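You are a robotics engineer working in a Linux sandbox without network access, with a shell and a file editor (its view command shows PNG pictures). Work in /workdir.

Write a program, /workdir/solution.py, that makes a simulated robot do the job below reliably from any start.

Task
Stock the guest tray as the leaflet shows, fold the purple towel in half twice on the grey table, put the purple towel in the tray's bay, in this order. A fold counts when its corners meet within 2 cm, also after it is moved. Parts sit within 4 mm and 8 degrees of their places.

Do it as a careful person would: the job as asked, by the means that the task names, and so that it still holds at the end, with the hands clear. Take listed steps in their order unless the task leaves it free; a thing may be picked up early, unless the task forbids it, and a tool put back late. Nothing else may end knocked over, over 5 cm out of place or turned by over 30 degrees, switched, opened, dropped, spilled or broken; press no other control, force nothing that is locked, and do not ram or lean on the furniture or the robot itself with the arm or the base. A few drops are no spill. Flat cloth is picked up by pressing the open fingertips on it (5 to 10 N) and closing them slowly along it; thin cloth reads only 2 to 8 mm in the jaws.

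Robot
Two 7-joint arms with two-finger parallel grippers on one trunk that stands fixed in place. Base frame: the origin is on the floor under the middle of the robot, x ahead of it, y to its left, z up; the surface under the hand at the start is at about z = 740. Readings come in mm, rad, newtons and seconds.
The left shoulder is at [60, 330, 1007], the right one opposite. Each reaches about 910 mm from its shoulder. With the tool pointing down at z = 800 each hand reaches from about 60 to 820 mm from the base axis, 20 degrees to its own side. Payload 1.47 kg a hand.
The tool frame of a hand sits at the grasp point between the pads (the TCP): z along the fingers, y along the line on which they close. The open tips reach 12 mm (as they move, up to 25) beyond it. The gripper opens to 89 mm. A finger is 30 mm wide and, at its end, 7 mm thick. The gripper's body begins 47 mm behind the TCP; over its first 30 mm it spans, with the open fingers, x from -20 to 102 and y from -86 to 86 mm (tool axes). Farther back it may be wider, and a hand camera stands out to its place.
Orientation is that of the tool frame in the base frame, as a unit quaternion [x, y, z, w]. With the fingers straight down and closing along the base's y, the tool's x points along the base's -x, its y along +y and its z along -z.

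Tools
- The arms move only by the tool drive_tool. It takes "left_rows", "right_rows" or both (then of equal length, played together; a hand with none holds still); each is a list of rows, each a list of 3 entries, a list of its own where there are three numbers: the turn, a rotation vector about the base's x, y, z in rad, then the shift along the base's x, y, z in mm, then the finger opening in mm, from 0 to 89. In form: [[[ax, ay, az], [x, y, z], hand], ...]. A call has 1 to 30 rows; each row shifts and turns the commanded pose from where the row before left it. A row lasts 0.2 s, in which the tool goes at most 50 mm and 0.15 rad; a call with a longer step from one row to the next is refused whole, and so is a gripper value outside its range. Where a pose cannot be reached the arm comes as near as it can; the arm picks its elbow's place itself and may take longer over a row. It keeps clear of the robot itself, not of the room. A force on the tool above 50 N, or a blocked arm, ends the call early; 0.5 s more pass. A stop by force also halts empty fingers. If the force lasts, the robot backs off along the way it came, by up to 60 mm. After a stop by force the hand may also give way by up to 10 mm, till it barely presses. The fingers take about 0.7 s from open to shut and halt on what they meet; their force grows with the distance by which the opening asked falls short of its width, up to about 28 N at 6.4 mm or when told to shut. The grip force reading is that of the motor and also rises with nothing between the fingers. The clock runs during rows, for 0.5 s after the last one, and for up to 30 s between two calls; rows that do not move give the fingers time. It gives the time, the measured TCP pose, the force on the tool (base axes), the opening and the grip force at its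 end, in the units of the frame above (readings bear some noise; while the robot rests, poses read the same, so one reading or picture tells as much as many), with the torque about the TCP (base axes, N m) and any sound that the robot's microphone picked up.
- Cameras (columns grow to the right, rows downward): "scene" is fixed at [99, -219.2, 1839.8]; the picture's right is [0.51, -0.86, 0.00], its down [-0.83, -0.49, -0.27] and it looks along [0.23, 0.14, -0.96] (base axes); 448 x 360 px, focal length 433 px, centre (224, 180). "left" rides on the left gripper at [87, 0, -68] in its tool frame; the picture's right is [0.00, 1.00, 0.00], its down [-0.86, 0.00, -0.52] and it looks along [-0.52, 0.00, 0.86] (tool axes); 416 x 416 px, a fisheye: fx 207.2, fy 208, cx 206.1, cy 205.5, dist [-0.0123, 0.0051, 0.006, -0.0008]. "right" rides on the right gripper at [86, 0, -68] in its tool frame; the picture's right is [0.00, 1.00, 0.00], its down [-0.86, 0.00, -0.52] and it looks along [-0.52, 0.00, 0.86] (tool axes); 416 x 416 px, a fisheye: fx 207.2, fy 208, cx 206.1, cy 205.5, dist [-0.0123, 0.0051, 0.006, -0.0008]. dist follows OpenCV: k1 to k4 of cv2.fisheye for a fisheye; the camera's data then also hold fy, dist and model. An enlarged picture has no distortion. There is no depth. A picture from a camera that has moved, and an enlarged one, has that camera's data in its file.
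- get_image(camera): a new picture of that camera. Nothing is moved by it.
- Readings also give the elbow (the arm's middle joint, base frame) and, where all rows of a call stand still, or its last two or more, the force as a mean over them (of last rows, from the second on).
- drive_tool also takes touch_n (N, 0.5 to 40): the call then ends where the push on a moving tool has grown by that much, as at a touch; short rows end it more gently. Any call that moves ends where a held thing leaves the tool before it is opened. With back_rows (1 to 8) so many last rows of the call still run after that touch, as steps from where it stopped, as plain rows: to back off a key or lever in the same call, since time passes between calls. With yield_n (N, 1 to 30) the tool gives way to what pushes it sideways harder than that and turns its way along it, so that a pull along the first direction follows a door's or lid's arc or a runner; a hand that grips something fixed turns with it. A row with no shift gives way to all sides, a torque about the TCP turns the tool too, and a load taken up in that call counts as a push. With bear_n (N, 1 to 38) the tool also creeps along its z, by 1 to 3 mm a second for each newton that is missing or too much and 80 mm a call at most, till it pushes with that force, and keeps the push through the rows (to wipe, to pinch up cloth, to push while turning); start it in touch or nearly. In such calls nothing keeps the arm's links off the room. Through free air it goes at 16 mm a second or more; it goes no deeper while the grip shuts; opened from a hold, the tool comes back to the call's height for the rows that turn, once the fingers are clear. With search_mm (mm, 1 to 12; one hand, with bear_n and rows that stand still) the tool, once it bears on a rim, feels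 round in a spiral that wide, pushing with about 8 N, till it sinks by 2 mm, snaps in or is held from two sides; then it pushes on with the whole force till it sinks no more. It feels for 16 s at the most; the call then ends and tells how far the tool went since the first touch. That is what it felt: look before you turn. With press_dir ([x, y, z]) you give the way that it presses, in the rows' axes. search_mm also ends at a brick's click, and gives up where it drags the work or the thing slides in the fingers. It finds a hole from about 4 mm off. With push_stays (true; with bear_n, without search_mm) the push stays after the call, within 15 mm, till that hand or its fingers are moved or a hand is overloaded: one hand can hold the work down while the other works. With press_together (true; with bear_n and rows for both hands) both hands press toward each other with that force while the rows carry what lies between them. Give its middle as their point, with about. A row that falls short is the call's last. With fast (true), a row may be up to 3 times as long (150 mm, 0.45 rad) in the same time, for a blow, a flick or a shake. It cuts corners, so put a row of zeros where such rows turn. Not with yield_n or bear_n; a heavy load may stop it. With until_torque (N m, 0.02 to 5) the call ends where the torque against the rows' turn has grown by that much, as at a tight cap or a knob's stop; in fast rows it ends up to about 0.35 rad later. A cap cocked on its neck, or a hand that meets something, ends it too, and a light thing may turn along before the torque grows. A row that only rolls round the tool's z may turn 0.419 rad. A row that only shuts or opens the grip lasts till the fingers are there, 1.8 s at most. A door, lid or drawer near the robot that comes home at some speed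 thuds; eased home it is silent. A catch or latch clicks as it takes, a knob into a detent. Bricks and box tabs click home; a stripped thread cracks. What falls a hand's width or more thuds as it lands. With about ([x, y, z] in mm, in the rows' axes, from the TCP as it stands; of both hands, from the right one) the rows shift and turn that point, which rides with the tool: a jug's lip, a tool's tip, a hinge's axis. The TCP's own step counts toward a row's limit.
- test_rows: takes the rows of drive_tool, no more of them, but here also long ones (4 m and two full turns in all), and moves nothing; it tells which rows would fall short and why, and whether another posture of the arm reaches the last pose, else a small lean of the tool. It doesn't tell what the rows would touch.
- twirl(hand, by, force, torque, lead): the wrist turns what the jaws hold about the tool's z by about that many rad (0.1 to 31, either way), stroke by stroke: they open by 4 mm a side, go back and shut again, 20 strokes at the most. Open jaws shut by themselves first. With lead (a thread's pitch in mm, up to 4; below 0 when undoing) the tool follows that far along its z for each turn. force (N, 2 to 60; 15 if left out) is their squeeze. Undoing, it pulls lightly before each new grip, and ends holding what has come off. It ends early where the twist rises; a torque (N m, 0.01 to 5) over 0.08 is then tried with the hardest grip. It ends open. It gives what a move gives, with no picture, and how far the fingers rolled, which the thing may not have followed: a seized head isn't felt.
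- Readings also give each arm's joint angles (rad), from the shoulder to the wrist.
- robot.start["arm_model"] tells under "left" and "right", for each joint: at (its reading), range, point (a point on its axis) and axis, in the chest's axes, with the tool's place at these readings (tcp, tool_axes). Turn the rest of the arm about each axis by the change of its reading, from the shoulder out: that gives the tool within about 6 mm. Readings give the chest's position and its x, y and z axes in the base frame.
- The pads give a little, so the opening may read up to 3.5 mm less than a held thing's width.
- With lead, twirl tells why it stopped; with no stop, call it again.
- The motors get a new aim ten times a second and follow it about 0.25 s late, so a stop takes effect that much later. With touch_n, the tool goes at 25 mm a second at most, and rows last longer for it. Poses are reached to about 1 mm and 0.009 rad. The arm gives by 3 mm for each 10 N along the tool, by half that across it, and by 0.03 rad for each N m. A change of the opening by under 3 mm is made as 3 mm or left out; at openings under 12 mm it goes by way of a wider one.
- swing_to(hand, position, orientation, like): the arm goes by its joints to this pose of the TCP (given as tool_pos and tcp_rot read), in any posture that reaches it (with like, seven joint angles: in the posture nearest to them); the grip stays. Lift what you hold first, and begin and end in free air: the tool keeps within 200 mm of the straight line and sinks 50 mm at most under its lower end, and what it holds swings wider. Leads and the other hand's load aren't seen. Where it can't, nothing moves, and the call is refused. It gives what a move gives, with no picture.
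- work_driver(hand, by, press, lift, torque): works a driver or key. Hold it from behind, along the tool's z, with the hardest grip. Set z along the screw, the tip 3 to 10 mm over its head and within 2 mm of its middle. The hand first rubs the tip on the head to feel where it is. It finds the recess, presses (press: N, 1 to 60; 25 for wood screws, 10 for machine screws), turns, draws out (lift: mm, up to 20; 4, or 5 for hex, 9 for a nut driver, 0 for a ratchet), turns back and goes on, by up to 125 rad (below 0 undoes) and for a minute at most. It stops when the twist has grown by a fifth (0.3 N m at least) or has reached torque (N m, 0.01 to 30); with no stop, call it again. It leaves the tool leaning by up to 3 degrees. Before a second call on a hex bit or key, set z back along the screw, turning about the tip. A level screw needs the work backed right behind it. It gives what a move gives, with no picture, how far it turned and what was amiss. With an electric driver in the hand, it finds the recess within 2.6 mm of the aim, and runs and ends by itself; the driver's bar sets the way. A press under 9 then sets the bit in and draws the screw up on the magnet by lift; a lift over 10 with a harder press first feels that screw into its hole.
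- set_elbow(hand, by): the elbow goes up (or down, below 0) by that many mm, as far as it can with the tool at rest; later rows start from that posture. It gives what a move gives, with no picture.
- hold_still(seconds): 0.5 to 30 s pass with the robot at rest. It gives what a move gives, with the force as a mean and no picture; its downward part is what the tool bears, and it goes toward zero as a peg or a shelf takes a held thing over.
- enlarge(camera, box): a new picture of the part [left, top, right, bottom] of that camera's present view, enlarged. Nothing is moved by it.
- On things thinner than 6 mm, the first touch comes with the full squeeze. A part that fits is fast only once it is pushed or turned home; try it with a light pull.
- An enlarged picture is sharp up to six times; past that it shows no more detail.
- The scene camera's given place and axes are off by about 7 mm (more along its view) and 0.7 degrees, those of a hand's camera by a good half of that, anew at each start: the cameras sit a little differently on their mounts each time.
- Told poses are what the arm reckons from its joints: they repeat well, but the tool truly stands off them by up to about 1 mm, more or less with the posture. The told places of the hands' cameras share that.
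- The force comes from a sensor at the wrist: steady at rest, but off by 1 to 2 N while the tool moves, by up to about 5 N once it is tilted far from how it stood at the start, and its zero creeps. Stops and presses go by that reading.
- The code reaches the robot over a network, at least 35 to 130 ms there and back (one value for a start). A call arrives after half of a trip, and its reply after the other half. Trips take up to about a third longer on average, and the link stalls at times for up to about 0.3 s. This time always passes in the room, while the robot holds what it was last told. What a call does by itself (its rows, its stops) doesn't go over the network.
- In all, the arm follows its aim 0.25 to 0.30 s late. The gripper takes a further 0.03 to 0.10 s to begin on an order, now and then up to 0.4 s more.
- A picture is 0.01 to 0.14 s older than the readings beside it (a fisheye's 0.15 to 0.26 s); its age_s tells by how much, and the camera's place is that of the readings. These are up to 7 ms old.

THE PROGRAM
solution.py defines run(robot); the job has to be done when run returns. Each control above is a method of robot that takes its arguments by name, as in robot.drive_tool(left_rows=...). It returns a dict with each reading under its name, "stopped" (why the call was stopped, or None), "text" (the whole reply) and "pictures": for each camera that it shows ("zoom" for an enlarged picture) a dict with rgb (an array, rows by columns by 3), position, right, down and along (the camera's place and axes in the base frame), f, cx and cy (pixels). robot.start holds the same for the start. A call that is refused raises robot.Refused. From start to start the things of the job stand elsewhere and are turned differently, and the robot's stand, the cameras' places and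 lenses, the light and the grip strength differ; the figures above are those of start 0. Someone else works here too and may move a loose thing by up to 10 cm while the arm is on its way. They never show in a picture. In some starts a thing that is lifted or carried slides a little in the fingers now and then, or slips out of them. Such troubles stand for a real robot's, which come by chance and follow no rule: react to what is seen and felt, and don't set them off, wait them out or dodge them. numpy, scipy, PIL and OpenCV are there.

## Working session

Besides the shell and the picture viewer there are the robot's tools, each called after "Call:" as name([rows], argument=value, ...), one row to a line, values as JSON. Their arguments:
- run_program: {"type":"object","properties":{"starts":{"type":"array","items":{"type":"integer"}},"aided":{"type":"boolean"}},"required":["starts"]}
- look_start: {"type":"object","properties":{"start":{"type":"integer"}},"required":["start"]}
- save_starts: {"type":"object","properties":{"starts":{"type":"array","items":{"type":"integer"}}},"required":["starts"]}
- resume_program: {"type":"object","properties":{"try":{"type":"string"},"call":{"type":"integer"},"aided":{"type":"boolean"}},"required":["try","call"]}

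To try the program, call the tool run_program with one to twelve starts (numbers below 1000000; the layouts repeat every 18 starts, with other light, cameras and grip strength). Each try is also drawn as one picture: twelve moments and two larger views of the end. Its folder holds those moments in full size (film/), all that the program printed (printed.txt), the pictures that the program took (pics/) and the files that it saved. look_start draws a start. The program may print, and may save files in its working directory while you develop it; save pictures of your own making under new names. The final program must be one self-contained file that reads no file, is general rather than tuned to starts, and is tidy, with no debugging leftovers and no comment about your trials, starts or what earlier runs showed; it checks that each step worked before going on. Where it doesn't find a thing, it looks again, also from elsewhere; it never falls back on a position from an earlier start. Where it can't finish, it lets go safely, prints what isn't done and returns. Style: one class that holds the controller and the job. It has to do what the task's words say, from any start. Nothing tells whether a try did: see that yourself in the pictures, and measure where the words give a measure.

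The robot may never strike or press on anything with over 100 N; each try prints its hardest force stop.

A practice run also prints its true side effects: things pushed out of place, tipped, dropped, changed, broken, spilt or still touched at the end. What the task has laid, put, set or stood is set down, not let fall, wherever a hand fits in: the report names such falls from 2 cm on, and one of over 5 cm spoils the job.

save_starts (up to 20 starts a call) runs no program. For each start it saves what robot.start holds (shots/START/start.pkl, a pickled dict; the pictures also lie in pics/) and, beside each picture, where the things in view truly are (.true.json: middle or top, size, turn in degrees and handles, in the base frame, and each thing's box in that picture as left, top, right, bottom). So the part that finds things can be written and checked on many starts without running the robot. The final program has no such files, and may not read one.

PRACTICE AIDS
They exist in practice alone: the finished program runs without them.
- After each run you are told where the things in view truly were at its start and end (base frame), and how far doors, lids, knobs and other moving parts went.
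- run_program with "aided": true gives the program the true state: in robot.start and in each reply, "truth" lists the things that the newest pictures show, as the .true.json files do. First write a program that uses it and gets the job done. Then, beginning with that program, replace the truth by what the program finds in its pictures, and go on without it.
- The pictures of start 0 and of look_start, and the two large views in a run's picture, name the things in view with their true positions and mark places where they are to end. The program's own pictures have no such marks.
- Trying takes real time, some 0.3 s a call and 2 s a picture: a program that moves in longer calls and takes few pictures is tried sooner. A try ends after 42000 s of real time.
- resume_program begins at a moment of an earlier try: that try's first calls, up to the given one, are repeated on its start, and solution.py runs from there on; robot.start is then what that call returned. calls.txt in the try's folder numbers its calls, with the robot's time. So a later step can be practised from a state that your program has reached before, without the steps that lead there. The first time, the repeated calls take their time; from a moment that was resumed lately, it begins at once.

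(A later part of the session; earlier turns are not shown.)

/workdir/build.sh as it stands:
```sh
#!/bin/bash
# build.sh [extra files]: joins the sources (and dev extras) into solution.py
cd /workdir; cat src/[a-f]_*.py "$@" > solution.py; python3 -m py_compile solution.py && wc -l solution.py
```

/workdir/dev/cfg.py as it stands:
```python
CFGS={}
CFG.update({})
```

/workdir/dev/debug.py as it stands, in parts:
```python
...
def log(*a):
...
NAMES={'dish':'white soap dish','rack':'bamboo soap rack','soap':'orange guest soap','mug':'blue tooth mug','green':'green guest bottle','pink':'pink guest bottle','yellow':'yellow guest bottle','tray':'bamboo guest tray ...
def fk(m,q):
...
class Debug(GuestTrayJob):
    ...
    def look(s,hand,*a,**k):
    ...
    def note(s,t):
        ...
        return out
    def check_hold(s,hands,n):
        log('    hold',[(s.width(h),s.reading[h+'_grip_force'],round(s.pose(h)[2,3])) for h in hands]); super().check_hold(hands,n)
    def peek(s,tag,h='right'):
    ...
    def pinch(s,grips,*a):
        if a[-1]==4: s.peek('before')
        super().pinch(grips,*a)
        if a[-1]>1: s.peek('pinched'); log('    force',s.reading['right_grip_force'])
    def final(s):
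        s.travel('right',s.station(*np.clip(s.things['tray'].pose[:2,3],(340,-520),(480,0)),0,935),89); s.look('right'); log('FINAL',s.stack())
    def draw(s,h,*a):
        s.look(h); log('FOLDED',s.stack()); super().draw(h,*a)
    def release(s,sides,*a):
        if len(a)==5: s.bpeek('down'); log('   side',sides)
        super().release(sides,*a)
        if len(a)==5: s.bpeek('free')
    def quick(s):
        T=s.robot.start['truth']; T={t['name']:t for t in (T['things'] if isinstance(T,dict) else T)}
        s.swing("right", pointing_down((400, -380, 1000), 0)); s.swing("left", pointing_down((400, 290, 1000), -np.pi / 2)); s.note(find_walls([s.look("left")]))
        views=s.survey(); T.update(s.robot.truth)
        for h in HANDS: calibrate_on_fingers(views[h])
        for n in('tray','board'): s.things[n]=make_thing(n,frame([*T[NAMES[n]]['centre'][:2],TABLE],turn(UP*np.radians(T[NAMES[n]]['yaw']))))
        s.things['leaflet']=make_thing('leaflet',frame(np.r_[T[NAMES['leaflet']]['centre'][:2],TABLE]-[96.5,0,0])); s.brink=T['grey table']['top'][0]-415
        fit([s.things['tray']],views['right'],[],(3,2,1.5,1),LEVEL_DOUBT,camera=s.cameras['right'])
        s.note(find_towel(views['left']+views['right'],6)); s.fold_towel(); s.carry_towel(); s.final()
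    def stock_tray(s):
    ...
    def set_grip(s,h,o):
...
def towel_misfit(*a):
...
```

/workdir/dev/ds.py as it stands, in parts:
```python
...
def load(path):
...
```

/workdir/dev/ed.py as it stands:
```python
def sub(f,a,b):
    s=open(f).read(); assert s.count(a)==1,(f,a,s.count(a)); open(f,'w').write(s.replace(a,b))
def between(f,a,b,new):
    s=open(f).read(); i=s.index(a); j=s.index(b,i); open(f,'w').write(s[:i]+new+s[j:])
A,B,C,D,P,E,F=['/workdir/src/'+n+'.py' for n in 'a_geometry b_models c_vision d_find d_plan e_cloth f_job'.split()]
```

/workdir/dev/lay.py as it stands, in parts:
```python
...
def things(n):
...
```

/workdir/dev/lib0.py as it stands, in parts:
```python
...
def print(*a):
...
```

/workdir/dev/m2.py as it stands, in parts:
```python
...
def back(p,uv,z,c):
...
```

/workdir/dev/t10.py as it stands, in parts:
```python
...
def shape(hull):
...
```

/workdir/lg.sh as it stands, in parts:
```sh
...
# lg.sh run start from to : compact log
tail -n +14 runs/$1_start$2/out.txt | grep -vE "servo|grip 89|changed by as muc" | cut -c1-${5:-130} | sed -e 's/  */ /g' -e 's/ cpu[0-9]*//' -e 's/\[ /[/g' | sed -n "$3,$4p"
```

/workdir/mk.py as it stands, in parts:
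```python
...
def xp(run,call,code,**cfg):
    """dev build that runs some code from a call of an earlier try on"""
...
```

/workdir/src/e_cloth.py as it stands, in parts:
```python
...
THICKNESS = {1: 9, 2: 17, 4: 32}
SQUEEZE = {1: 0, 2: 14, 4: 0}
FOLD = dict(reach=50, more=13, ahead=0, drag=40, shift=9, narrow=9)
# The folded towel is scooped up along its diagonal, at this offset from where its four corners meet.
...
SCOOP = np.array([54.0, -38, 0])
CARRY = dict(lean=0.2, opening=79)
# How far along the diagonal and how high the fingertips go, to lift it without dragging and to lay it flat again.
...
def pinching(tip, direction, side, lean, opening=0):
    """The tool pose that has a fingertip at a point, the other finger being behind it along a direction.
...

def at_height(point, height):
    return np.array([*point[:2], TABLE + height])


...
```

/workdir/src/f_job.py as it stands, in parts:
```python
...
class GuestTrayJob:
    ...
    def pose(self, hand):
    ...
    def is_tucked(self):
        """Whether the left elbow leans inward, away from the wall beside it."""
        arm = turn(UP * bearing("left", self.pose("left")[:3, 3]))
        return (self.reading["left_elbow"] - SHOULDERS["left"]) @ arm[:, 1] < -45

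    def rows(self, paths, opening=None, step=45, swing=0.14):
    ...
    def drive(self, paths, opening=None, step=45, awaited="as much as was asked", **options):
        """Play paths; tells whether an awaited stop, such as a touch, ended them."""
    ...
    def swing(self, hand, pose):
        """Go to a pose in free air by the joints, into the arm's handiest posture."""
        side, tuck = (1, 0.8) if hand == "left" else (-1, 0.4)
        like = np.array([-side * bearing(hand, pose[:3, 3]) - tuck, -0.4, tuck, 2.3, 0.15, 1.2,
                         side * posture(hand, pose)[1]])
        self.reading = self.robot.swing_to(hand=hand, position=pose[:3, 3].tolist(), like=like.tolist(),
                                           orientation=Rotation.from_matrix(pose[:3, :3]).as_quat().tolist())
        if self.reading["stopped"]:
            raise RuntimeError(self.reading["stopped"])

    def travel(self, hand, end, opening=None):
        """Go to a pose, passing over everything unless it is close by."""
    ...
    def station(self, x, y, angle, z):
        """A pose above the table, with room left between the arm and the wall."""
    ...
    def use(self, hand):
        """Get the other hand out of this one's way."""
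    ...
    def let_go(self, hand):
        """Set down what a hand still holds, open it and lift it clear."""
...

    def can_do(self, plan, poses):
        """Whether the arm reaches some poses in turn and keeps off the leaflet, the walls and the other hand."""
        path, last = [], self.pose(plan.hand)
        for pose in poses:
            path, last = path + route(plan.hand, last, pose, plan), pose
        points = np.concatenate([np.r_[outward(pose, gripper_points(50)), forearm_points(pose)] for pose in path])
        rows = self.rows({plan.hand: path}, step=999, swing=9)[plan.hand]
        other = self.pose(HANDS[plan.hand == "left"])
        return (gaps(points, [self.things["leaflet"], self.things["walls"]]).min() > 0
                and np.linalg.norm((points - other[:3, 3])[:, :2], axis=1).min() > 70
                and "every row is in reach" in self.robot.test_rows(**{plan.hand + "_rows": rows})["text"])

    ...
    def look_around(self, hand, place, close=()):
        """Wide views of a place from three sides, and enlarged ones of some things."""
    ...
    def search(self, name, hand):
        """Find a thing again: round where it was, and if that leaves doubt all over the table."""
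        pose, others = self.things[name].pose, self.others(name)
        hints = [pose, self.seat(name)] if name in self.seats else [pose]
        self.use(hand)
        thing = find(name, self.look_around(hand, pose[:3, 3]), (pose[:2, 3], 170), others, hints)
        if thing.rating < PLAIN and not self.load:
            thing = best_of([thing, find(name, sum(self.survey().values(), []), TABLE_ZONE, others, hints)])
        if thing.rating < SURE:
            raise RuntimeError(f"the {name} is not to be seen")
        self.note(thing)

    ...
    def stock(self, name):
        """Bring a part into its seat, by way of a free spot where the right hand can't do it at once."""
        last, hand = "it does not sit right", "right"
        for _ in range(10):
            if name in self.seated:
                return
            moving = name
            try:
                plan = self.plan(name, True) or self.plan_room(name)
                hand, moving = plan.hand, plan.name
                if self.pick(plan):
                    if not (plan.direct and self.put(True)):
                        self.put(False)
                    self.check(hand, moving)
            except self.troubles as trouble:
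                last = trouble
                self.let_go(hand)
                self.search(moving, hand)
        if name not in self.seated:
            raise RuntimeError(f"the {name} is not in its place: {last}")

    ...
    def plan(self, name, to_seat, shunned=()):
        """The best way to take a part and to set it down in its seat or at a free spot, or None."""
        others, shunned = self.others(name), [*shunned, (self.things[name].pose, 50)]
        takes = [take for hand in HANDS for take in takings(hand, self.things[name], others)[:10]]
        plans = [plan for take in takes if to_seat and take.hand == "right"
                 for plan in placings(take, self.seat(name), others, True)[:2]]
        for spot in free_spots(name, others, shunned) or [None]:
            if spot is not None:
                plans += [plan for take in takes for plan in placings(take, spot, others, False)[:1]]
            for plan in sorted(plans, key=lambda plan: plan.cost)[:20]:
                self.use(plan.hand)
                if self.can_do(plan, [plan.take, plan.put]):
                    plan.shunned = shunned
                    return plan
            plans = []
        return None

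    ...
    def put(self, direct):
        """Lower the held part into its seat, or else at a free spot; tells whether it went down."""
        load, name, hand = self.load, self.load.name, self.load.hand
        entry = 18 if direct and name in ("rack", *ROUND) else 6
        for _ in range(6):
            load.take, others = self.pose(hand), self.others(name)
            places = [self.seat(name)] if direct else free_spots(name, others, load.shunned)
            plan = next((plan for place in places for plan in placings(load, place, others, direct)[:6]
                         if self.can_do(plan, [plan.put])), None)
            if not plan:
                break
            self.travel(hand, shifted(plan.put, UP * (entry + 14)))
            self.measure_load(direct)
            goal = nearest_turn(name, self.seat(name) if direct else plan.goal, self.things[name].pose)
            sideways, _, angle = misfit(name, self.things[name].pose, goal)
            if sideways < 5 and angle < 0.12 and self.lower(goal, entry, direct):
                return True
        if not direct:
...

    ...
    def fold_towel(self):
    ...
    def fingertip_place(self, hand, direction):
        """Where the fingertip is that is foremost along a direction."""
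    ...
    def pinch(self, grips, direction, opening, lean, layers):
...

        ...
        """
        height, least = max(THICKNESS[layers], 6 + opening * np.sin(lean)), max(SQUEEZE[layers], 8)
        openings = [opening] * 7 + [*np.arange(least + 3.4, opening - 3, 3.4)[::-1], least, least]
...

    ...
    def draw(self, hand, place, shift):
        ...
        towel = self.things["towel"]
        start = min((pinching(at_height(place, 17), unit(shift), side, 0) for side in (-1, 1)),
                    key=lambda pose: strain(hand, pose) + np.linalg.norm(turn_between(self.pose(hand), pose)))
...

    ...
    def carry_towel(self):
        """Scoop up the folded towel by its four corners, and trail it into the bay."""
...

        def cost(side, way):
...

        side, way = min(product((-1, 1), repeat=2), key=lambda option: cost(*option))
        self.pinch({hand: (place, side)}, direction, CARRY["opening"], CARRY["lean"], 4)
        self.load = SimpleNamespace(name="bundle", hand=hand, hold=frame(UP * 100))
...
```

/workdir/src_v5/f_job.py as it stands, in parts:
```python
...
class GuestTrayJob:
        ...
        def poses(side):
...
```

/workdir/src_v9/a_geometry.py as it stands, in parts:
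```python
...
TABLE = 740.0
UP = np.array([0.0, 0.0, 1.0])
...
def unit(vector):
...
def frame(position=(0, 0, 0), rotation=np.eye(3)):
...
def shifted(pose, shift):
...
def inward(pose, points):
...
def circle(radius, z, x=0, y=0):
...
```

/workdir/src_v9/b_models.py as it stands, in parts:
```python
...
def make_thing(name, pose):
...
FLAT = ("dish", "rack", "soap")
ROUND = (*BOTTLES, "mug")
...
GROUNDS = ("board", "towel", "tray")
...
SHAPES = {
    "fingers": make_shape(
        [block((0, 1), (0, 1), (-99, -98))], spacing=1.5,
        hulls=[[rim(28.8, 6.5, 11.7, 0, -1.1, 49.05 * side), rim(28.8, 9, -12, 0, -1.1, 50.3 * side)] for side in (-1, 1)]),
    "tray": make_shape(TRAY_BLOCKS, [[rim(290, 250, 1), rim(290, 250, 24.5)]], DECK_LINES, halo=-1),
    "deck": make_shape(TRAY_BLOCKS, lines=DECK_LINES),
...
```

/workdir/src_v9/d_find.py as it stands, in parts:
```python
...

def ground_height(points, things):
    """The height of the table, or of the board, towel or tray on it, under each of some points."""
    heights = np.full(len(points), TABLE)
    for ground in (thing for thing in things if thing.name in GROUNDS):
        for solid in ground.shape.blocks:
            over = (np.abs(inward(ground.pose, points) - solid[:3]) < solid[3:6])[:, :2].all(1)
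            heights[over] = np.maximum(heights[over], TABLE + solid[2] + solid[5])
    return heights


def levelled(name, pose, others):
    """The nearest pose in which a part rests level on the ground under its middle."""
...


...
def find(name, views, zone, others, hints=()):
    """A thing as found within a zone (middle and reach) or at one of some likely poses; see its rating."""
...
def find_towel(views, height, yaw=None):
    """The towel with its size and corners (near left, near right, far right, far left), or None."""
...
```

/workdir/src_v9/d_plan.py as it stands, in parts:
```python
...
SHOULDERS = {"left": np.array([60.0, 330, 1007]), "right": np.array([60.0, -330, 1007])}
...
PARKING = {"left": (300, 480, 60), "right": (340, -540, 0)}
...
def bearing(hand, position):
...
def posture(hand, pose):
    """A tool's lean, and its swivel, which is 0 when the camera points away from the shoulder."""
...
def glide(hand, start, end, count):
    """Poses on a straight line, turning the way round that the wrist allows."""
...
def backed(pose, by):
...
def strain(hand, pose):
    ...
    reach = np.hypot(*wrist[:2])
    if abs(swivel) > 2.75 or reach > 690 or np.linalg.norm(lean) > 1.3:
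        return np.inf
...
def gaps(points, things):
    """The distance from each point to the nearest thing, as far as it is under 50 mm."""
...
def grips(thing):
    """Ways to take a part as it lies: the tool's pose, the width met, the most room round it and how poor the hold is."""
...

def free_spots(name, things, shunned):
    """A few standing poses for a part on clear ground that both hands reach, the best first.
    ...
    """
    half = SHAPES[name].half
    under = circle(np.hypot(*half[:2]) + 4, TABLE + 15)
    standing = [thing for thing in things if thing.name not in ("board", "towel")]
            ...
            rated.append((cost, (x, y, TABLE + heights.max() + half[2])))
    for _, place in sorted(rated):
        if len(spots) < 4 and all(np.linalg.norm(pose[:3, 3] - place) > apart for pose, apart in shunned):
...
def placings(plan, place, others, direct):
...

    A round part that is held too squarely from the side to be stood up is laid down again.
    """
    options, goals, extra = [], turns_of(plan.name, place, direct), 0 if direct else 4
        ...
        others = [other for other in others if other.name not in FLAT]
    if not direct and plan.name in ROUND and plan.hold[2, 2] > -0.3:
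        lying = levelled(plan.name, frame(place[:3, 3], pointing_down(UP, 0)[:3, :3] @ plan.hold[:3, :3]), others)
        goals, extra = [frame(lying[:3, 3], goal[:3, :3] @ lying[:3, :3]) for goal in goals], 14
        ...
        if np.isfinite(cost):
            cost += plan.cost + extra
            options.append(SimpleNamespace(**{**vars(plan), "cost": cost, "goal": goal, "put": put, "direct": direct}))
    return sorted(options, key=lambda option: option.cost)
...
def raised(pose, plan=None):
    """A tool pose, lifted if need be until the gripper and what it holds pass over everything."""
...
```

View /workdir/v/a.png

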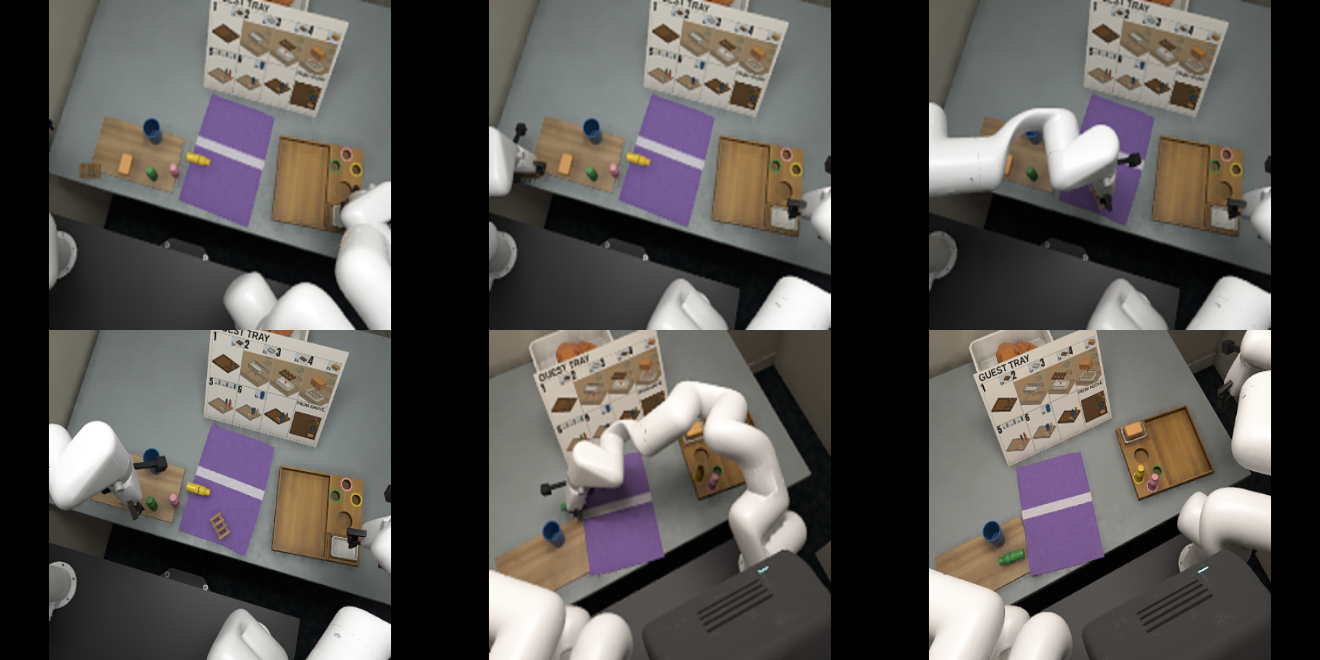

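```bash
cd /workdir && python3 - <<'E'
from mk import xp
xp('056_start6',78,'''
h='left'; s.openings[h]=89
def J(t):
    P,A=fk(s.robot.start['arm_model']['left'],s.reading['left_joint angles']) if 'arm_model' in s.robot.start else (np.zeros((7,3)),np.zeros((7,3)))
    e=np.array(s.reading['left_elbow'])-SHOULDERS[h]; w=backed(s.pose(h),250)[:3,3]-SHOULDERS[h]; n=unit(np.cross(UP,w))
    log(t,s.pose(h)[:3,3].round(),'sw %.1f'%posture(h,s.pose(h))[1],np.round(s.reading['left_joint angles'],2).tolist(),'elbow',np.round(s.reading['left_elbow']),'ang %.0f'%np.degrees(np.arctan2(e@n,e@unit(np.cross(w,n)))),'bulge %.0f'%(P[3]+150*A[3])[1],s.is_tucked())
J('start'); s.drive({h:[shifted(raised(s.pose(h)),UP*30)]}); J('up'); s.swing(h,s.pose(h)); J('swung'); P0=s.pose(h)
park=s.station(*PARKING[h],1040)
for p in glide(h,P0,park,8):
    s.drive({h:[p]}); J('go')
    if s.reading['left_elbow'][1]>330: break
s.swing(h,shifted(s.pose(h),UP*20)); J('swung')
s.swing(h,park); J('park')
for p in glide(h,park,P0,4): s.drive({h:[p]}); J('back')
s.swing(h,park); J('park')
log(s.robot.start.get('arm_model',{}).get('left'))
''')
E
```

```text
(no output)
```

Call:
resume_program(try="056_start6", call=78)

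```text
start 6: the program ran to its end; ended at 176 s after 13 calls; force stops 0; side effects: none; picture: runs/057_start6/film.png
truly, at the start (base frame, mm): bamboo guest tray middle [457.0, -470.0, 752.0], turned -85.0 degrees; white soap dish middle [419.0, 293.0, 758.0], turned -161.0 degrees; bamboo soap rack middle [309.0, 304.0, 750.0], turned -78.0 degrees; orange guest soap middle [355.0, 185.0, 762.0], turned 0.0 degrees; blue tooth mug middle [463.0, 112.0, 790.0], turned -104.0 degrees; green guest bottle middle [346.0, 83.0, 790.0], turned -167.0 degrees; pink guest bottle middle [371.0, 11.0, 790.0], turned -77.0 degrees; yellow guest bottle middle [430.0, -54.0, 758.0], turned 0.0 degrees; purple towel middle [466.0, -153.0, 743.0], its own corners [[302.0, -15.0, 743.0], [283.0, -262.0, 743.0], [625.0, -286.0, 743.0], [649.0, -46.0, 744.0]], 100% lying open; grey table top [695.0, -170.0, 740.0], turned -90.0 degrees; tray's bay top [453.0, -415.0, 747.0], turned -85.0 degrees; toiletries board middle [400.0, 160.0, 744.0], turned -90.0 degrees
truly, at the end (base frame, mm): bamboo guest tray middle [457.0, -470.0, 752.0], turned -85.0 degrees; white soap dish middle [379.0, -565.0, 768.0], turned 95.0 degrees; bamboo soap rack middle [345.0, -151.0, 750.0], turned -135.0 degrees; orange guest soap middle [355.0, 185.0, 762.0], turned 0.0 degrees; blue tooth mug middle [463.0, 112.0, 790.0], turned -104.0 degrees; green guest bottle middle [346.0, 83.0, 790.0], turned -167.0 degrees; pink guest bottle middle [371.0, 11.0, 790.0], turned -77.0 degrees; yellow guest bottle middle [430.0, -54.0, 758.0], turned 0.0 degrees; purple towel middle [467.0, -152.0, 743.0], its own corners [[302.0, -15.0, 743.0], [284.0, -253.0, 743.0],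 [625.0, -286.0, 743.0], [649.0, -46.0, 744.0]], 100% lying open; grey table top [695.0, -170.0, 740.0], turned -90.0 degrees; tray's bay top [453.0, -415.0, 747.0], turned -85.0 degrees; toiletries board middle [400.0, 160.0, 744.0], turned -90.0 degrees
```

```bash
cd /workdir && cut -c1-900 runs/057_start6/out.txt | grep -v "^ *swing"; python3 -c "
import pickle; print(pickle.load(open('shots/0/start.pkl','rb'))['arm_model']['left'])"
```

```text
CFG {'steps': ['xp'], 'towel': 1, 'watch': 1}
start [ 353. -158.  828.] sw 0.3 [0.42, 0.88, 0.86, 1.43, -0.55, 1.37, 0.56] elbow [ 269.  192. 1168.] ang 37 bulge 252 False
up [ 353. -157.  904.] sw 0.3 [0.42, 0.8, 0.91, 1.34, -0.5, 1.52, 0.55] elbow [ 255.  198. 1189.] ang 36 bulge 248 False
swung [ 353. -157.  904.] sw 0.3 [1.01, 0.6, 0.0, 1.36, 0.04, 1.43, 0.22] elbow [ 171.  154. 1220.] ang 0 bulge 233 False
go [346. -96. 920.] sw 0.3 [0.99, 0.35, -0.03, 1.69, 0.04, 1.32, 0.31] elbow [ 144.  205. 1264.] ang -1 bulge 291 False
go [340. -33. 938.] sw 0.4 [0.96, 0.14, -0.06, 1.93, 0.02, 1.26, 0.42] elbow [ 115.  257. 1290.] ang -0 bulge 349 False
go [332.  29. 955.] sw 0.5 [0.92, -0.08, -0.09, 2.13, -0.0, 1.24, 0.54] elbow [  82.  309. 1303.] ang 0 bulge 409 False
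go [326.  90. 971.] sw 0.6 [0.86, -0.28, -0.11, 2.29, -0.04, 1.25, 0.67] elbow [  45.  357. 1303.] ang 2 bulge 466 False
swung [326.  90. 991.] sw 0.6 [0.0, -0.37, 0.64, 2.24, 0.2, 1.33, 0.44] elbow [  -6.  299. 1295.] ang -14 bulge 419 True
park [ 300.  338. 1040.] sw 1.0 [-0.6, -0.92, 0.36, 2.49, 0.29, 1.54, 0.65] elbow [ -98.  199. 1223.] ang -25 bulge 333 True
back [ 313.  215. 1006.] sw 0.8 [-0.34, -0.81, 0.58, 2.46, 0.37, 1.45, 0.42] elbow [-101.  242. 1242.] ang -31 bulge 379 True
back [326.  90. 972.] sw 0.6 [-0.28, -0.47, 0.9, 2.28, 0.34, 1.31, 0.32] elbow [ -29.  261. 1283.] ang -24 bulge 381 True
back [340. -32. 938.] sw 0.4 [-0.19, 0.34, 1.21, 1.92, -0.29, 1.3, 0.67] elbow [ 182.  303. 1277.] ang 20 bulge 379 False
back [ 352. -157.  904.] sw 0.3 [0.39, 0.82, 0.96, 1.35, -0.54, 1.53, 0.56] elbow [ 260.  201. 1186.] ang 38 bulge 249 False
park [ 300.  338. 1040.] sw 1.0 [-0.6, -0.92, 0.36, 2.49, 0.29, 1.54, 0.66] elbow [ -98.  199. 1223.] ang -26 bulge 332 True
{'at': [0.56496, -0.11013, 0.16458, 1.90241, 0.01815, 1.34722, -2.41693], 'range': [[-3.05433, 3.05433], [-2.02458, 2.05949], [-3.05433, 3.05433], [-0.05236, 3.15905], [-3.05433, 3.05433], [-1.65806, 3.10669], [-3.05433, 3.05433]], 'point': [[60.0, 330.0, 0.0], [60.0, 330.0, 0.0], [32.8, 347.2, 291.2], [71.7, 312.4, 296.9], [333.7, 78.6, 296.8], [333.7, 78.6, 296.8], [390.7, 28.2, 199.8]], 'axis': [[0.0, 0.0, -1.0], [0.5354, 0.8446, 0.0], [0.0928, -0.0589, -0.9939], [0.6657, 0.746, 0.018], [-0.7303, 0.6463, 0.2211], [0.6628, 0.7488, 0.0002], [-0.0007, 0.0003, 1.0]], 'slides': [False, False, False, False, False, False, False], 'tcp': [390.8, 28.2, 50.0], 'tool_axes': [[-1.0, -0.0001, -0.0007], [-0.0001, 1.0, -0.0003], [0.0007, -0.0003, -1.0]]}
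END t176 calls 13 pics 0 cpu 1 left bulges 466 420
{'at': [0.69691, -0.2344, -0.23614, 1.99875, -0.05585, 1.37165, -2.66442], 'range': [[-3.05433, 3.05433], [-2.02458, 2.05949], [-3.05433, 3.05433], [-0.05236, 3.15905], [-3.05433, 3.05433], [-1.65806, 3.10669], [-3.05433, 3.05433]], 'point': [[60.0, 330.0, 0.0], [60.0, 330.0, 0.0], [7.8, 373.7, 285.0], [53.8, 351.2, 296.8], [367.4, 193.5, 304.8], [367.4, 193.5, 304.8], [434.9, 158.6, 207.8]], 'axis': [[0.0, 0.0, -1.0], [0.6419, 0.7668, 0.0], [0.1781, -0.1491, -0.9727], [0.4497, 0.8915, -0.0543], [-0.8702, 0.451, 0.1982], [0.4602, 0.8878, 0.0004], [0.0002, -0.0006, 1.0]], 'slides': [False, False, False, False, False, False, False], 'tcp': [434.9, 158.7, 58.0], 'tool_axes': [[-1.0, 0.001, 0.0002], [0.001, 1.0, 0.0006], [-0.0002, 0.0006, -1.0]]}
```

```bash
cd /workdir && f(){ sed -n "$2p" runs/056_start$1/out.txt | grep -vE "servo|grip 89|changed by as" | cut -c1-135 | sed -e 's/  */ /g' -e 's/ cpu[0-9]*//' -e 's/\[ /[/g'; }; f 9 117,124; f 9 136,143; f 9 185,194; echo == 7; grep -n "no room" runs/056_start7/out.txt | cut -c1-5 | tr '\n' ' '; f 7 29,40; f 7 313,328
```

```text
 plan yellow right direct cost 0.0 w28/16 lean/swivel [0. 0.2 0. 0.3]
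 pick [t216 c118]
 pic35 yellow [460.5 117. 796.7] yaw -43 r0.75 err [0.5 1. 1.7] tilt 2/1 yaw 0.0
 touch False [-0.3 -0.1 -0.5] [-2.7 2.6 1.7] F [-0.1, 0.1, -0.2]
 grip 18 -> 28.0 19N [461. 117.1 824.5] F [0.0, -0.1, -0.1]
 put True [t229 c124]
 stop: stopped in row 4 (right hand): the held thing left the tool; the comma
 !! TROUBLE RuntimeError('stopped in row 4 (right hand): the held thing left the tool; the commanded pose is now the measured one')
 hold change [0.4 0.2 -0.4] [-0.1 -0.3 0.3]
 touch True [-0.2 -0. 10.6] [1.5 -1. 2.2] F [-0.7, 0.1, 2.6]
 grip 36 -> 35.6 0N [340.4 114.2 814.8] F [-0.1, -0.3, -0.2]
 let_go left [t280 c153]
 search yellow left [t281 c154]
 plan pink left [345. 135. 790.] cost 9.7 w28/16 lean/swivel [0.6 -0.1 1. 1.1]
 pick [t371 c210]
 pic55 pink [526.6 360.7 754. ] yaw 90 r0.59 err [0.6 -1.3 0. ] tilt 90/90 yaw 0.0
 touch False [-0.4 -0.8 -0.2] [-7.6 3. 0. ] F [-0.2, -0.4, -0.1]
 grip 18 -> 28.0 21N [547.1 360. 772.7] F [0.0, -0.2, 0.3]
 put False [t381 c216]
 swing left [t383 c218]
 stop: stopped in row 17 (left hand): the held thing left the tool; the comma
 !! TROUBLE RuntimeError('stopped in row 17 (left hand): the held thing left the tool; the commanded pose is now the measured one')
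 let_go left [t388 c220]
== 7
36:   50:   64:   78:   92:   181:  stock dish [t32 c23]
 plan dish left [465. -45. 753.] cost 4.2 w56/16 lean/swivel [0.1 -1. 0. -0.8]
 pick [t66 c25]
 pic13 dish [411.5 461.8 757.7] yaw 143 r0.73 err [-0.5 -0.2 0.7] tilt 10/10 yaw 0.4
 touch False [-0.5 0.1 0.6] [-0.2 4. 0. ] F [0.1, 0.5, -0.1]
 grip 46 -> 56.2 26N [411.1 465.4 779.2] F [0.2, 0.4, 0.1]
 put False [t79 c31]
 !! TROUBLE RuntimeError('no room to set the dish down')
 let_go left [t79 c31]
 touch True [0.2 0. 12.5] [-2.5 -1.3 0.1] F [-0.1, 0.5, 0.8]
 grip 68 -> 67.9 0N [411.6 465.1 779.5] F [0.0, 0.3, 0.0]
 misfit [518. 30.4 94.2] False
 plan green left [330. 180. 790.] cost 13.5 w28/10 lean/swivel [1. -1.5 0.6 -1. ]
 pick [t692 c374]
 pic96 green [479.6 165.3 755.3] yaw 174 r0.64 err [-0.4 1.3 -0.7] tilt 96/95 yaw 0.0
 touch False [-0.3 0.5 -0.3] [-3.4 -0.3 -0.4] F [0.3, -0.5, 0.0]
 grip 18 -> 27.7 26N [488.2 197.1 769.3] F [0.3, -0.5, -0.2]
 put False [t706 c380]
 swing left [t707 c382]
 pic97 green [329. 180.2 808.7] yaw 120 r0.67 err [0. 0.2 -0.3] tilt 3/1 yaw 0.0
 hold change [1.3 -0.1 1.1] [0.5 -2.7 -0.3]
 touch True [-0.2 0.4 7.8] [4.1 1.8 -0.9] F [0.1, -0.1, 2.4]
 grip 33 -> 32.8 0N [330.6 164.6 825. ] F [0.0, -0.7, -0.1]
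 let_go left [t721 c391]
```

```bash
cd /workdir && python3 - <<'E'
import glob,re
for d in sorted(glob.glob('runs/056_start*'))+sorted(glob.glob('runs/027_start*')):
    L=open(d+'/out.txt').read().split('\n')
    for i,l in enumerate(L):
        m=re.search(r'plan (\w+) (\w+) (.*) cost.*w(\S+) lean/swivel \[(.*)\]',l)
        if m and m[1] in('yellow','pink','green','mug'):
            v=list(map(float,m[5].split()))
            if v[0]+v[2]<1.2: continue
            j=next(k for k in range(i+1,len(L)) if re.search(r'plan |^stock |END|inspect',L[k])); B=' '.join(L[i:j])
            t=re.findall(r'touch (\w+) \[([^]]*)\]',B); tl=re.findall(r'pic(\d+) %s .*? err \[([^]]*)\] tilt (\S+)'%m[1],B)
            print(d[5:],m[1],m[2],m[3].replace('.',''),m[4],v,'z',[x[1].split()[-1] for x in t[1:]],[(x[0],x[2]) for x in tl[1:]],'LEFT' if 'left the' in B else 'BLOCK' if 'blocked' in B else 'FELL' if 'let_go' in B else 'ok')
E
```

```text
056_start1 yellow right direct 28/16 [0.3, -0.2, 1.3, -1.2] z ['2.9'] [('42', '1/1'), ('45', '0/0')] ok
056_start12 yellow left [510 120 781] 28/16 [0.6, 0.7, 1.2, 1.2] z ['5.7'] [('55', '2/2'), ('56', '0/0'), ('59', '0/0')] BLOCK
056_start13 green left [ 360 -105  781] 28/16 [0.6, -0.3, 1.0, -1.2] z ['5.2'] [('58', '90/90')] FELL
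056_start13 green left [ 360 -105  781] 28/16 [0.3, -0.3, 1.2, -1.2] z ['5.8'] [('60', '1/1'), ('61', '0/0')] ok
056_start15 yellow right direct 28/16 [0.6, 0.5, 1.0, 0.2] z ['2.7'] [('38', '0/0'), ('41', '1/0')] ok
056_start4 pink left [345 165 790] 28/16 [0.8, -1.7, 0.8, -1.0] z [] [('50', '90/90')] BLOCK
056_start4 pink left [345 165 790] 28/10 [1.0, -1.5, 0.6, -1.2] z ['5.4'] [('52', '2/1'), ('53', '3/0')] ok
056_start4 green right direct 28/16 [0.6, 1.8, 1.0, 1.6] z [] [('66', '90/90')] LEFT
056_start4 green right direct 28/16 [0.6, 1.3, 1.1, -1.2] z [] [('73', '96/94')] FELL
056_start4 green right direct 28/16 [0.6, 1.3, 1.1, -1.1] z [] [('77', '90/90')] LEFT
056_start4 green right direct 28/16 [0.5, 1.4, 1.2, -1.2] z ['3.6'] [('79', '1/1'), ('82', '0/0')] ok
056_start5 yellow right direct 28/16 [0.6, 0.7, 1.0, 0.7] z ['2.'] [('32', '2/1'), ('35', '3/0')] ok
056_start5 pink left [345 195 790] 28/16 [0.6, 1.4, 1.0, 1.0] z ['4.8'] [('40', '1/1'), ('41', '0/0')] ok
056_start7 yellow right direct 28/16 [0.6, 0.8, 1.0, 0.8] z ['3.3'] [('62', '2/0'), ('65', '2/0')] ok
056_start7 green left [480 165 781] 28/10 [1.0, -1.5, 0.6, -1.0] z [] [('80', '90/90')] BLOCK
056_start7 green left [480 165 781] 28/10 [1.0, -1.5, 0.6, -1.0] z [] [('84', '90/90')] BLOCK
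056_start7 green left [480 165 781] 28/10 [1.0, -1.5, 0.6, -0.9] z [] [('88', '90/90')] BLOCK
056_start7 green left [480 165 781] 28/10 [1.0, -1.5, 0.6, -1.1] z [] [('92', '90/90')] BLOCK
056_start7 green left [330 180 790] 28/10 [1.0, -1.5, 0.6, -1.0] z ['7.8'] [('97', '3/1'), ('101', '90/90')] FELL
056_start7 green left [480 165 781] 28/10 [1.0, -1.6, 0.6, -1.0] z [] [] BLOCK
056_start7 green left [480 165 781] 28/10 [1.0, -1.6, 0.6, -1.2] z [] [] BLOCK
056_start7 green left [480 165 781] 28/16 [1.0, -1.6, 0.6, -1.2] z [] [] BLOCK
056_start9 yellow left [345 135 790] 28/16 [0.8, -2.2, 1.0, -1.1] z ['10.6'] [('40', '0/1'), ('44', '90/90')] FELL
056_start9 yellow left [345 135 790] 28/10 [1.0, -1.3, 0.6, -1.1] z ['10.3'] [('46', '3/2'), ('47', '5/7')] ok
056_start9 pink left [345 135 790] 28/16 [0.6, -0.1, 1.0, 1.1] z [] [] LEFT
027_start11 green right direct 28/44 [0.8, -1.1, 0.8, -1.0] z ['2.9'] [('47', '1/1'), ('49', '3/0')] ok
027_start5 yellow left [390 195 790] 28/44 [0.6, -0.8, 1.0, 0.9] z ['8.5'] [('53', '5/4'), ('54', '0/0')] ok
027_start7 yellow right direct 28/44 [0.6, 0.8, 1.0, 0.6] z ['3.3'] [('49', '3/1'), ('51', '2/0')] ok
027_start8 green left [360 195 790] 28/44 [0.6, 0.3, 1.0, 0.9] z ['5.5'] [('43', '12/0'), ('44', '0/12'), ('48', '0/0')] FELL
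027_start9 pink left [345 135 790] 28/44 [0.6, -0.1, 1.0, -0.9] z ['11.9'] [('18', '1/0'), ('19', '2/3')] ok
```

```bash
cd /workdir && python3 - <<'E'
exec(open('/workdir/dev/ed.py').read())
# left elbow
sub(F,'''        return (self.reading["left_elbow"] - SHOULDERS["left"]) @ arm[:, 1] < -45
''','''        return ((self.reading["left_elbow"] - SHOULDERS["left"]) @ arm[:, 1] < -45
                or self.reading["left_joint angles"][1] > 0 and self.reading["left_joint angles"][2] > 0.6)
''')
sub(F,'"""Whether the left elbow leans inward, away from the wall beside it."""','"""Whether the left elbow leans inward, away from the wall beside it, or will as the arm draws back."""')
sub(F,'''        like = np.array([-side * bearing(hand, pose[:3, 3]) - tuck, -0.4, tuck, 2.3, 0.15, 1.2,
                         side * posture(hand, pose)[1]])
''','''        stretch = np.clip((np.linalg.norm((backed(pose, 250)[:3, 3] - SHOULDERS[hand])[:2]) - 360) / 200, 0, 1.3)
        like = np.array([-side * bearing(hand, pose[:3, 3]) - tuck, 1.2 * stretch - 0.4, tuck, 2.3 - 0.9 * stretch,
                         0.15 - 0.6 * stretch, 1.2, side * posture(hand, pose)[1]])
''')
sub(P,'np.linalg.norm(lean) > 1.3:','np.linalg.norm(lean) > (0.65 if hand == "left" else 1.3):')
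# leniency once a part is in the hand
sub(F,'def can_do(self, plan, poses):','def can_do(self, plan, poses, margin=0):')
sub(F,'self.things["walls"]]).min() > 0','self.things["walls"]]).min() > -margin')
sub(F,'axis=1).min() > 70\n','axis=1).min() > 70 - margin\n')
sub(F,'if self.can_do(plan, [plan.put])), None)','if self.can_do(plan, [plan.put], 12)), None)')
# lying bottles
sub(P,'''    if not direct and plan.name in ROUND and plan.hold[2, 2] > -0.3:
''','''    lay = not direct and plan.name in ROUND and plan.hold[2, 2] > (-0.7 if plan.hand == "left" else -0.3)
    if lay:
''')
sub(P,'''            cost += plan.cost + extra
''','''            cost += plan.cost + extra + 2 * lay * goal[:3, 2] @ unit((goal[:3, 3] - SHOULDERS["right"]) * [1, 1, 0])
''')
sub(P,'''    A round part that is held too squarely from the side to be stood up is laid down again.
''','''    A round part that is held too squarely from the side to be stood up is laid down again, its top toward the right arm.
''')
sub(P,'def free_spots(name, things, shunned):','def free_spots(thing, things, shunned):')
between(P,'    half = SHAPES[name].half\n    under','    for _, place in sorted(rated)','''    name, half = thing.name, thing.shape.half
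    lying = name in ROUND and thing.pose[2, 2] < 0.7
    under = circle(np.hypot(half[0], half[2 if lying else 1]) + 7, TABLE + 15)
    standing = [other for other in things if other.name not in ("board", "towel")]
    # The towel keeps a lying bottle from rolling, but is a poor floor for a standing one.
    on_towel = -3 if lying else 1 if name in FLAT else 3
    rated, spots = [], []
    for x, y in product(range(330, 511, 15), range(-150, 261, 15)):
        heights = ground_height(under + [x, y, 0], things) - TABLE
        room = gaps(under + [x, y, 0], standing).min()
        reach = max(np.hypot(x - shoulder[0], y - shoulder[1]) for shoulder in SHOULDERS.values())
        if np.ptp(heights) < (5 if name in FLAT else 1) and heights.max() < 10 and room > 7 and reach < 660:
            cost = np.ptp(heights) / 2 + (heights.max() == 4) * on_towel + (50 - room) / 10 + np.hypot(x - 410, y - 40) / 120
            rated.append((cost, (x, y, TABLE + heights.max() + half[2])))
''')
sub(F,'free_spots(name, others, shunned) or [None]','free_spots(self.things[name], others, shunned) or [None]')
sub(F,'free_spots(name, others, load.shunned)','load.spots')
sub(F,'''        for spot in free_spots(self.things[name], others, shunned) or [None]:
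''','''        spots = free_spots(self.things[name], others, shunned)
        for spot in spots or [None]:
''')
sub(F,'plan.shunned = shunned','plan.spots = spots')
between(D,'def ground_height','def levelled','''def ground_height(points, things):
    """The height of the table, with the board, towel or tray on it, under each of some points."""
    heights = np.full(len(points), TABLE)
    for ground in (thing for thing in things if thing.name in GROUNDS):
        blocks = ground.shape.blocks
        over = (np.abs(inward(ground.pose, points)[:, None] - blocks[:, :3]) < blocks[:, 3:6])[..., :2].all(2)
        heights += (over * (blocks[:, 2] + blocks[:, 5])).max(1)
    return heights


''')
# searching
sub(F,'''        self.use(hand)
        thing = find(name, self.look_around(''','''        if not self.load and abs(pose[1, 3] - 20) > 130:
            hand = "left" if pose[1, 3] > 0 else "right"
        self.use(hand)
        thing = find(name, self.look_around(''')
sub(F,'''        last, hand = "it does not sit right", "right"
        for _ in range(10):
            if name in self.seated:
                return
            moving = name
            try:
                plan =''','''        last, hand, moving, lost = "it does not sit right", "right", name, False
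        for _ in range(10):
            try:
                if lost:
                    self.let_go(hand)
                    self.search(moving, hand)
                if name in self.seated:
                    return
                moving, lost = name, False
                plan =''')
sub(F,'''                last = trouble
                self.let_go(hand)
                self.search(moving, hand)
        if name not in self.seated:''','''                if lost and "not to be seen" in str(last):
                    raise
                last, lost = trouble, True
        if lost or name not in self.seated:''')
# scoop
between(F,'        height, least = max(THICKNESS','    def check_hold','''        openings = [opening] * 7 + closing(opening, SQUEEZE[layers])
        paths = {hand: [pinching(at_height(place, THICKNESS[layers]), direction, side, lean, max(each, 8))
                        for each in openings] for hand, (place, side) in grips.items()}
        self.approach({hand: path[0] for hand, path in paths.items()}, opening, layers)
        self.drive(paths, openings, bear_n=7)
        for hand in grips:
            while self.openings[hand] and self.reading[hand + "_grip_force"] < 1.2 * layers:
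                self.set_grip(hand, self.openings[hand] - 3.5 if self.openings[hand] > 16 else 0)
        self.check_hold(grips, layers)

    def scoop(self, hand, place, direction, side):
        """Press on the folded towel with one finger, and sweep its corners up with the other along the table."""
        opening = CARRY["opening"]
        start = pinching(at_height(place, THICKNESS[4]), direction, side, 0.12, opening)
        self.approach({hand: start}, opening, 4)
        self.drive({hand: [start] * 10}, bear_n=CARRY["bear"], push_stays=True)
        tip = self.fingertip_place(hand, direction)
        openings = [opening] * 4 + closing(opening, 0)
        leans = np.arcsin(np.clip(tip[2] - TABLE - CARRY["over"], 8, 20) / np.maximum(openings, CARRY["until"]))
        self.drive({hand: [pinching(tip, direction, side, lean, max(each, 8)) for lean, each in zip(leans, openings)]},
                   openings, bear_n=CARRY["bear"])
        self.check_hold([hand], 4)

    def approach(self, poses, opening, layers):
        """Bring the open fingers down to the towel, and see that it still lies where it did."""
        for hand, pose in poses.items():
            self.travel(hand, shifted(pose, UP * 50), opening)
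        self.drive({hand: [pose] * 2 for hand, pose in poses.items()}, step=20)
        views = [self.look(hand) for hand in poses]
        if towel_misfit(self.things["towel"], views, THICKNESS[layers] + 5) > {1: 160, 2: 100, 4: 300}[layers]:
            raise RuntimeError("the towel has moved")

''')
sub(F,'self.pinch({hand: (place, side)}, direction, CARRY["opening"], CARRY["lean"], 4)','self.scoop(hand, place, direction, side)')
sub(E,'def at_height(','''def closing(opening, squeeze):
    """Openings that shut the jaws slowly, down to a squeeze."""
    return [*np.arange(max(squeeze, 8) + 3.4, opening - 3, 3.4)[::-1], squeeze, squeeze]


def at_height(''')
sub(E,'SQUEEZE = {1: 0, 2: 14, 4: 0}','SQUEEZE = {1: 0, 2: 14}')
sub(E,'CARRY = dict(lean=0.2, opening=79)','CARRY = dict(lean=0.2, opening=79, bear=8, over=2, until=60)')
sub(E,'more=13, ahead=0, drag=40, shift=9, narrow=9','more=18, ahead=0, drag=40, shift=6, narrow=14')
sub(F,'''        start = min((pinching(at_height(place, 17), unit(shift), side, 0)''','''        start = min((pinching(at_height(place, 17), unit(shift + 0), side, 0)''')
sub(F,'unit(shift + 0)','unit(shift)')
G='/workdir/dev/debug.py'
sub(G,'''        if a[-1]==4: s.peek('before')
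        super().pinch(grips,*a)
        if a[-1]>1: s.peek('pinched'); log('    force',s.reading['right_grip_force'])
''','''        super().pinch(grips,*a)
    def scoop(s,h,place,u,side):
        s.peek('before'); log('   scoop side',side); d=s.drive
        def dr(p,*a,**k):
            r=d(p,*a,**k)
            if 'bear_n' in k: log('    BEAR first %.1f second %.1f lean %.2f'%(s.fingertip_place(h,u)[2]-740,s.fingertip_place(h,-u)[2]-740,np.linalg.norm(posture(h,s.pose(h))[0])),s.reading[h+'_ft_force'],s.reading[h+'_grip_force'])
            return r
        s.drive=dr
        try: super().scoop(h,place,u,side)
        finally: del s.drive
        s.peek('pinched')
''')
sub(G,"        s.things['leaflet']=make_thing('leaflet'","        for n in ROUND: s.things[n]=make_thing(n,frame(T[NAMES[n]]['centre'])) if T[NAMES[n]]['centre'][2]>775 else make_thing(n,frame([500,900,700]))\n        s.things['leaflet']=make_thing('leaflet'")
sub(G,"        s.note(find_towel(views['left']+views['right'],6)); s.fold_towel(); s.carry_towel(); s.final()","        R={n:s.things.pop(n) for n in ROUND}; s.note(find_towel(views['left']+views['right'],6)); s.fold_towel(); s.things.update(R); s.carry_towel()")
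E
f(){ sed -n "$2" runs/056_start$1/out.txt | grep -vE "servo|grip 89|changed by as" | cut -c1-125 | sed -e 's/  */ /g' -e 's/ cpu[0-9]*//' -e 's/\[ /[/g'; }; f 15 '/^fold_towel/,$p' | grep -vE "look_at|let_go|swing" | head -22; echo; f 10 '/fold_left/,$p' | grep -E "stop|TROUBLE|hold|grip|fold_left|stretch" | head
```

```text
fold_towel [t387 c220]
 pic64 towel [449. 18.3 740. ] yaw 0 r0.92 size [349.7 243.9] err [[4, -1], [-9, 18], [8, 0], [5, -2]]
 arrange_towel [t400 c224]
 pic66 towel [405. 46.6 740. ] yaw -0 r0.96 size [346.7 246.4] err [[3, -2], [-2, 4], [3, 2], [0, 0]]
 arrange_towel [t426 c233]
 fold_near [t426 c233]
 pinch 45 0 1 [t426 c233]
 stretch 64
 hold [(4.4, 27.6, 768), (4.4, 27.3, 769)]
 hold [(4.4, 28.3, 781), (4.4, 28.0, 781)]
 release 47 7 [t444 c241]
 pic70 towel [306.6 49.3 740. ] yaw 1 r0.95 size [143.9 244.8] c0 err [5.8 -1.9] HALF left [5. -1. 12.] right [-1. 13. 
 fold_left [t454 c247]
 pinch 60 2 [t458 c248]
 stretch 4
 hold [(13.9, 3.4, 774)]
 PEEK pinched w13.9 tips 5 -78 9 | -73 123 3 | -68 122 15 | -59-114 14 | -60-123 3 | mid [10. 2. 6.] top 20
 force 3.4
 hold [(12.9, 0.1, 794)]
 release 68 14 [t472 c255]
FOLDED HALF left [3. -1. 6.] right [13. 252. -3.] top 36
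 pic75 towel [308.1 35. 740. ] yaw 12 r0.59 size [178. 239.8] c0 err [4.1 -1.4] HALF left [3. -1. 6.] right [13. 25

 fold_left [t474 c269]
 stretch 0
 hold [(15.2, 4.3, 771)]
 stop: stopped in row 5 (right hand): the held thing left the tool; the comma
 !! TROUBLE RuntimeError('stopped in row 5 (right hand): the held thing left the tool; the commanded pose is now the measure
 fold_left [t503 c284]
 stretch 0
 grip 0 -> 9.4 21N [316.1 -112.6 770.5] F [-1.0, -0.4, 7.4]
 hold [(9.4, 20.6, 770)]
 hold [(9.0, 21.2, 794)]
```

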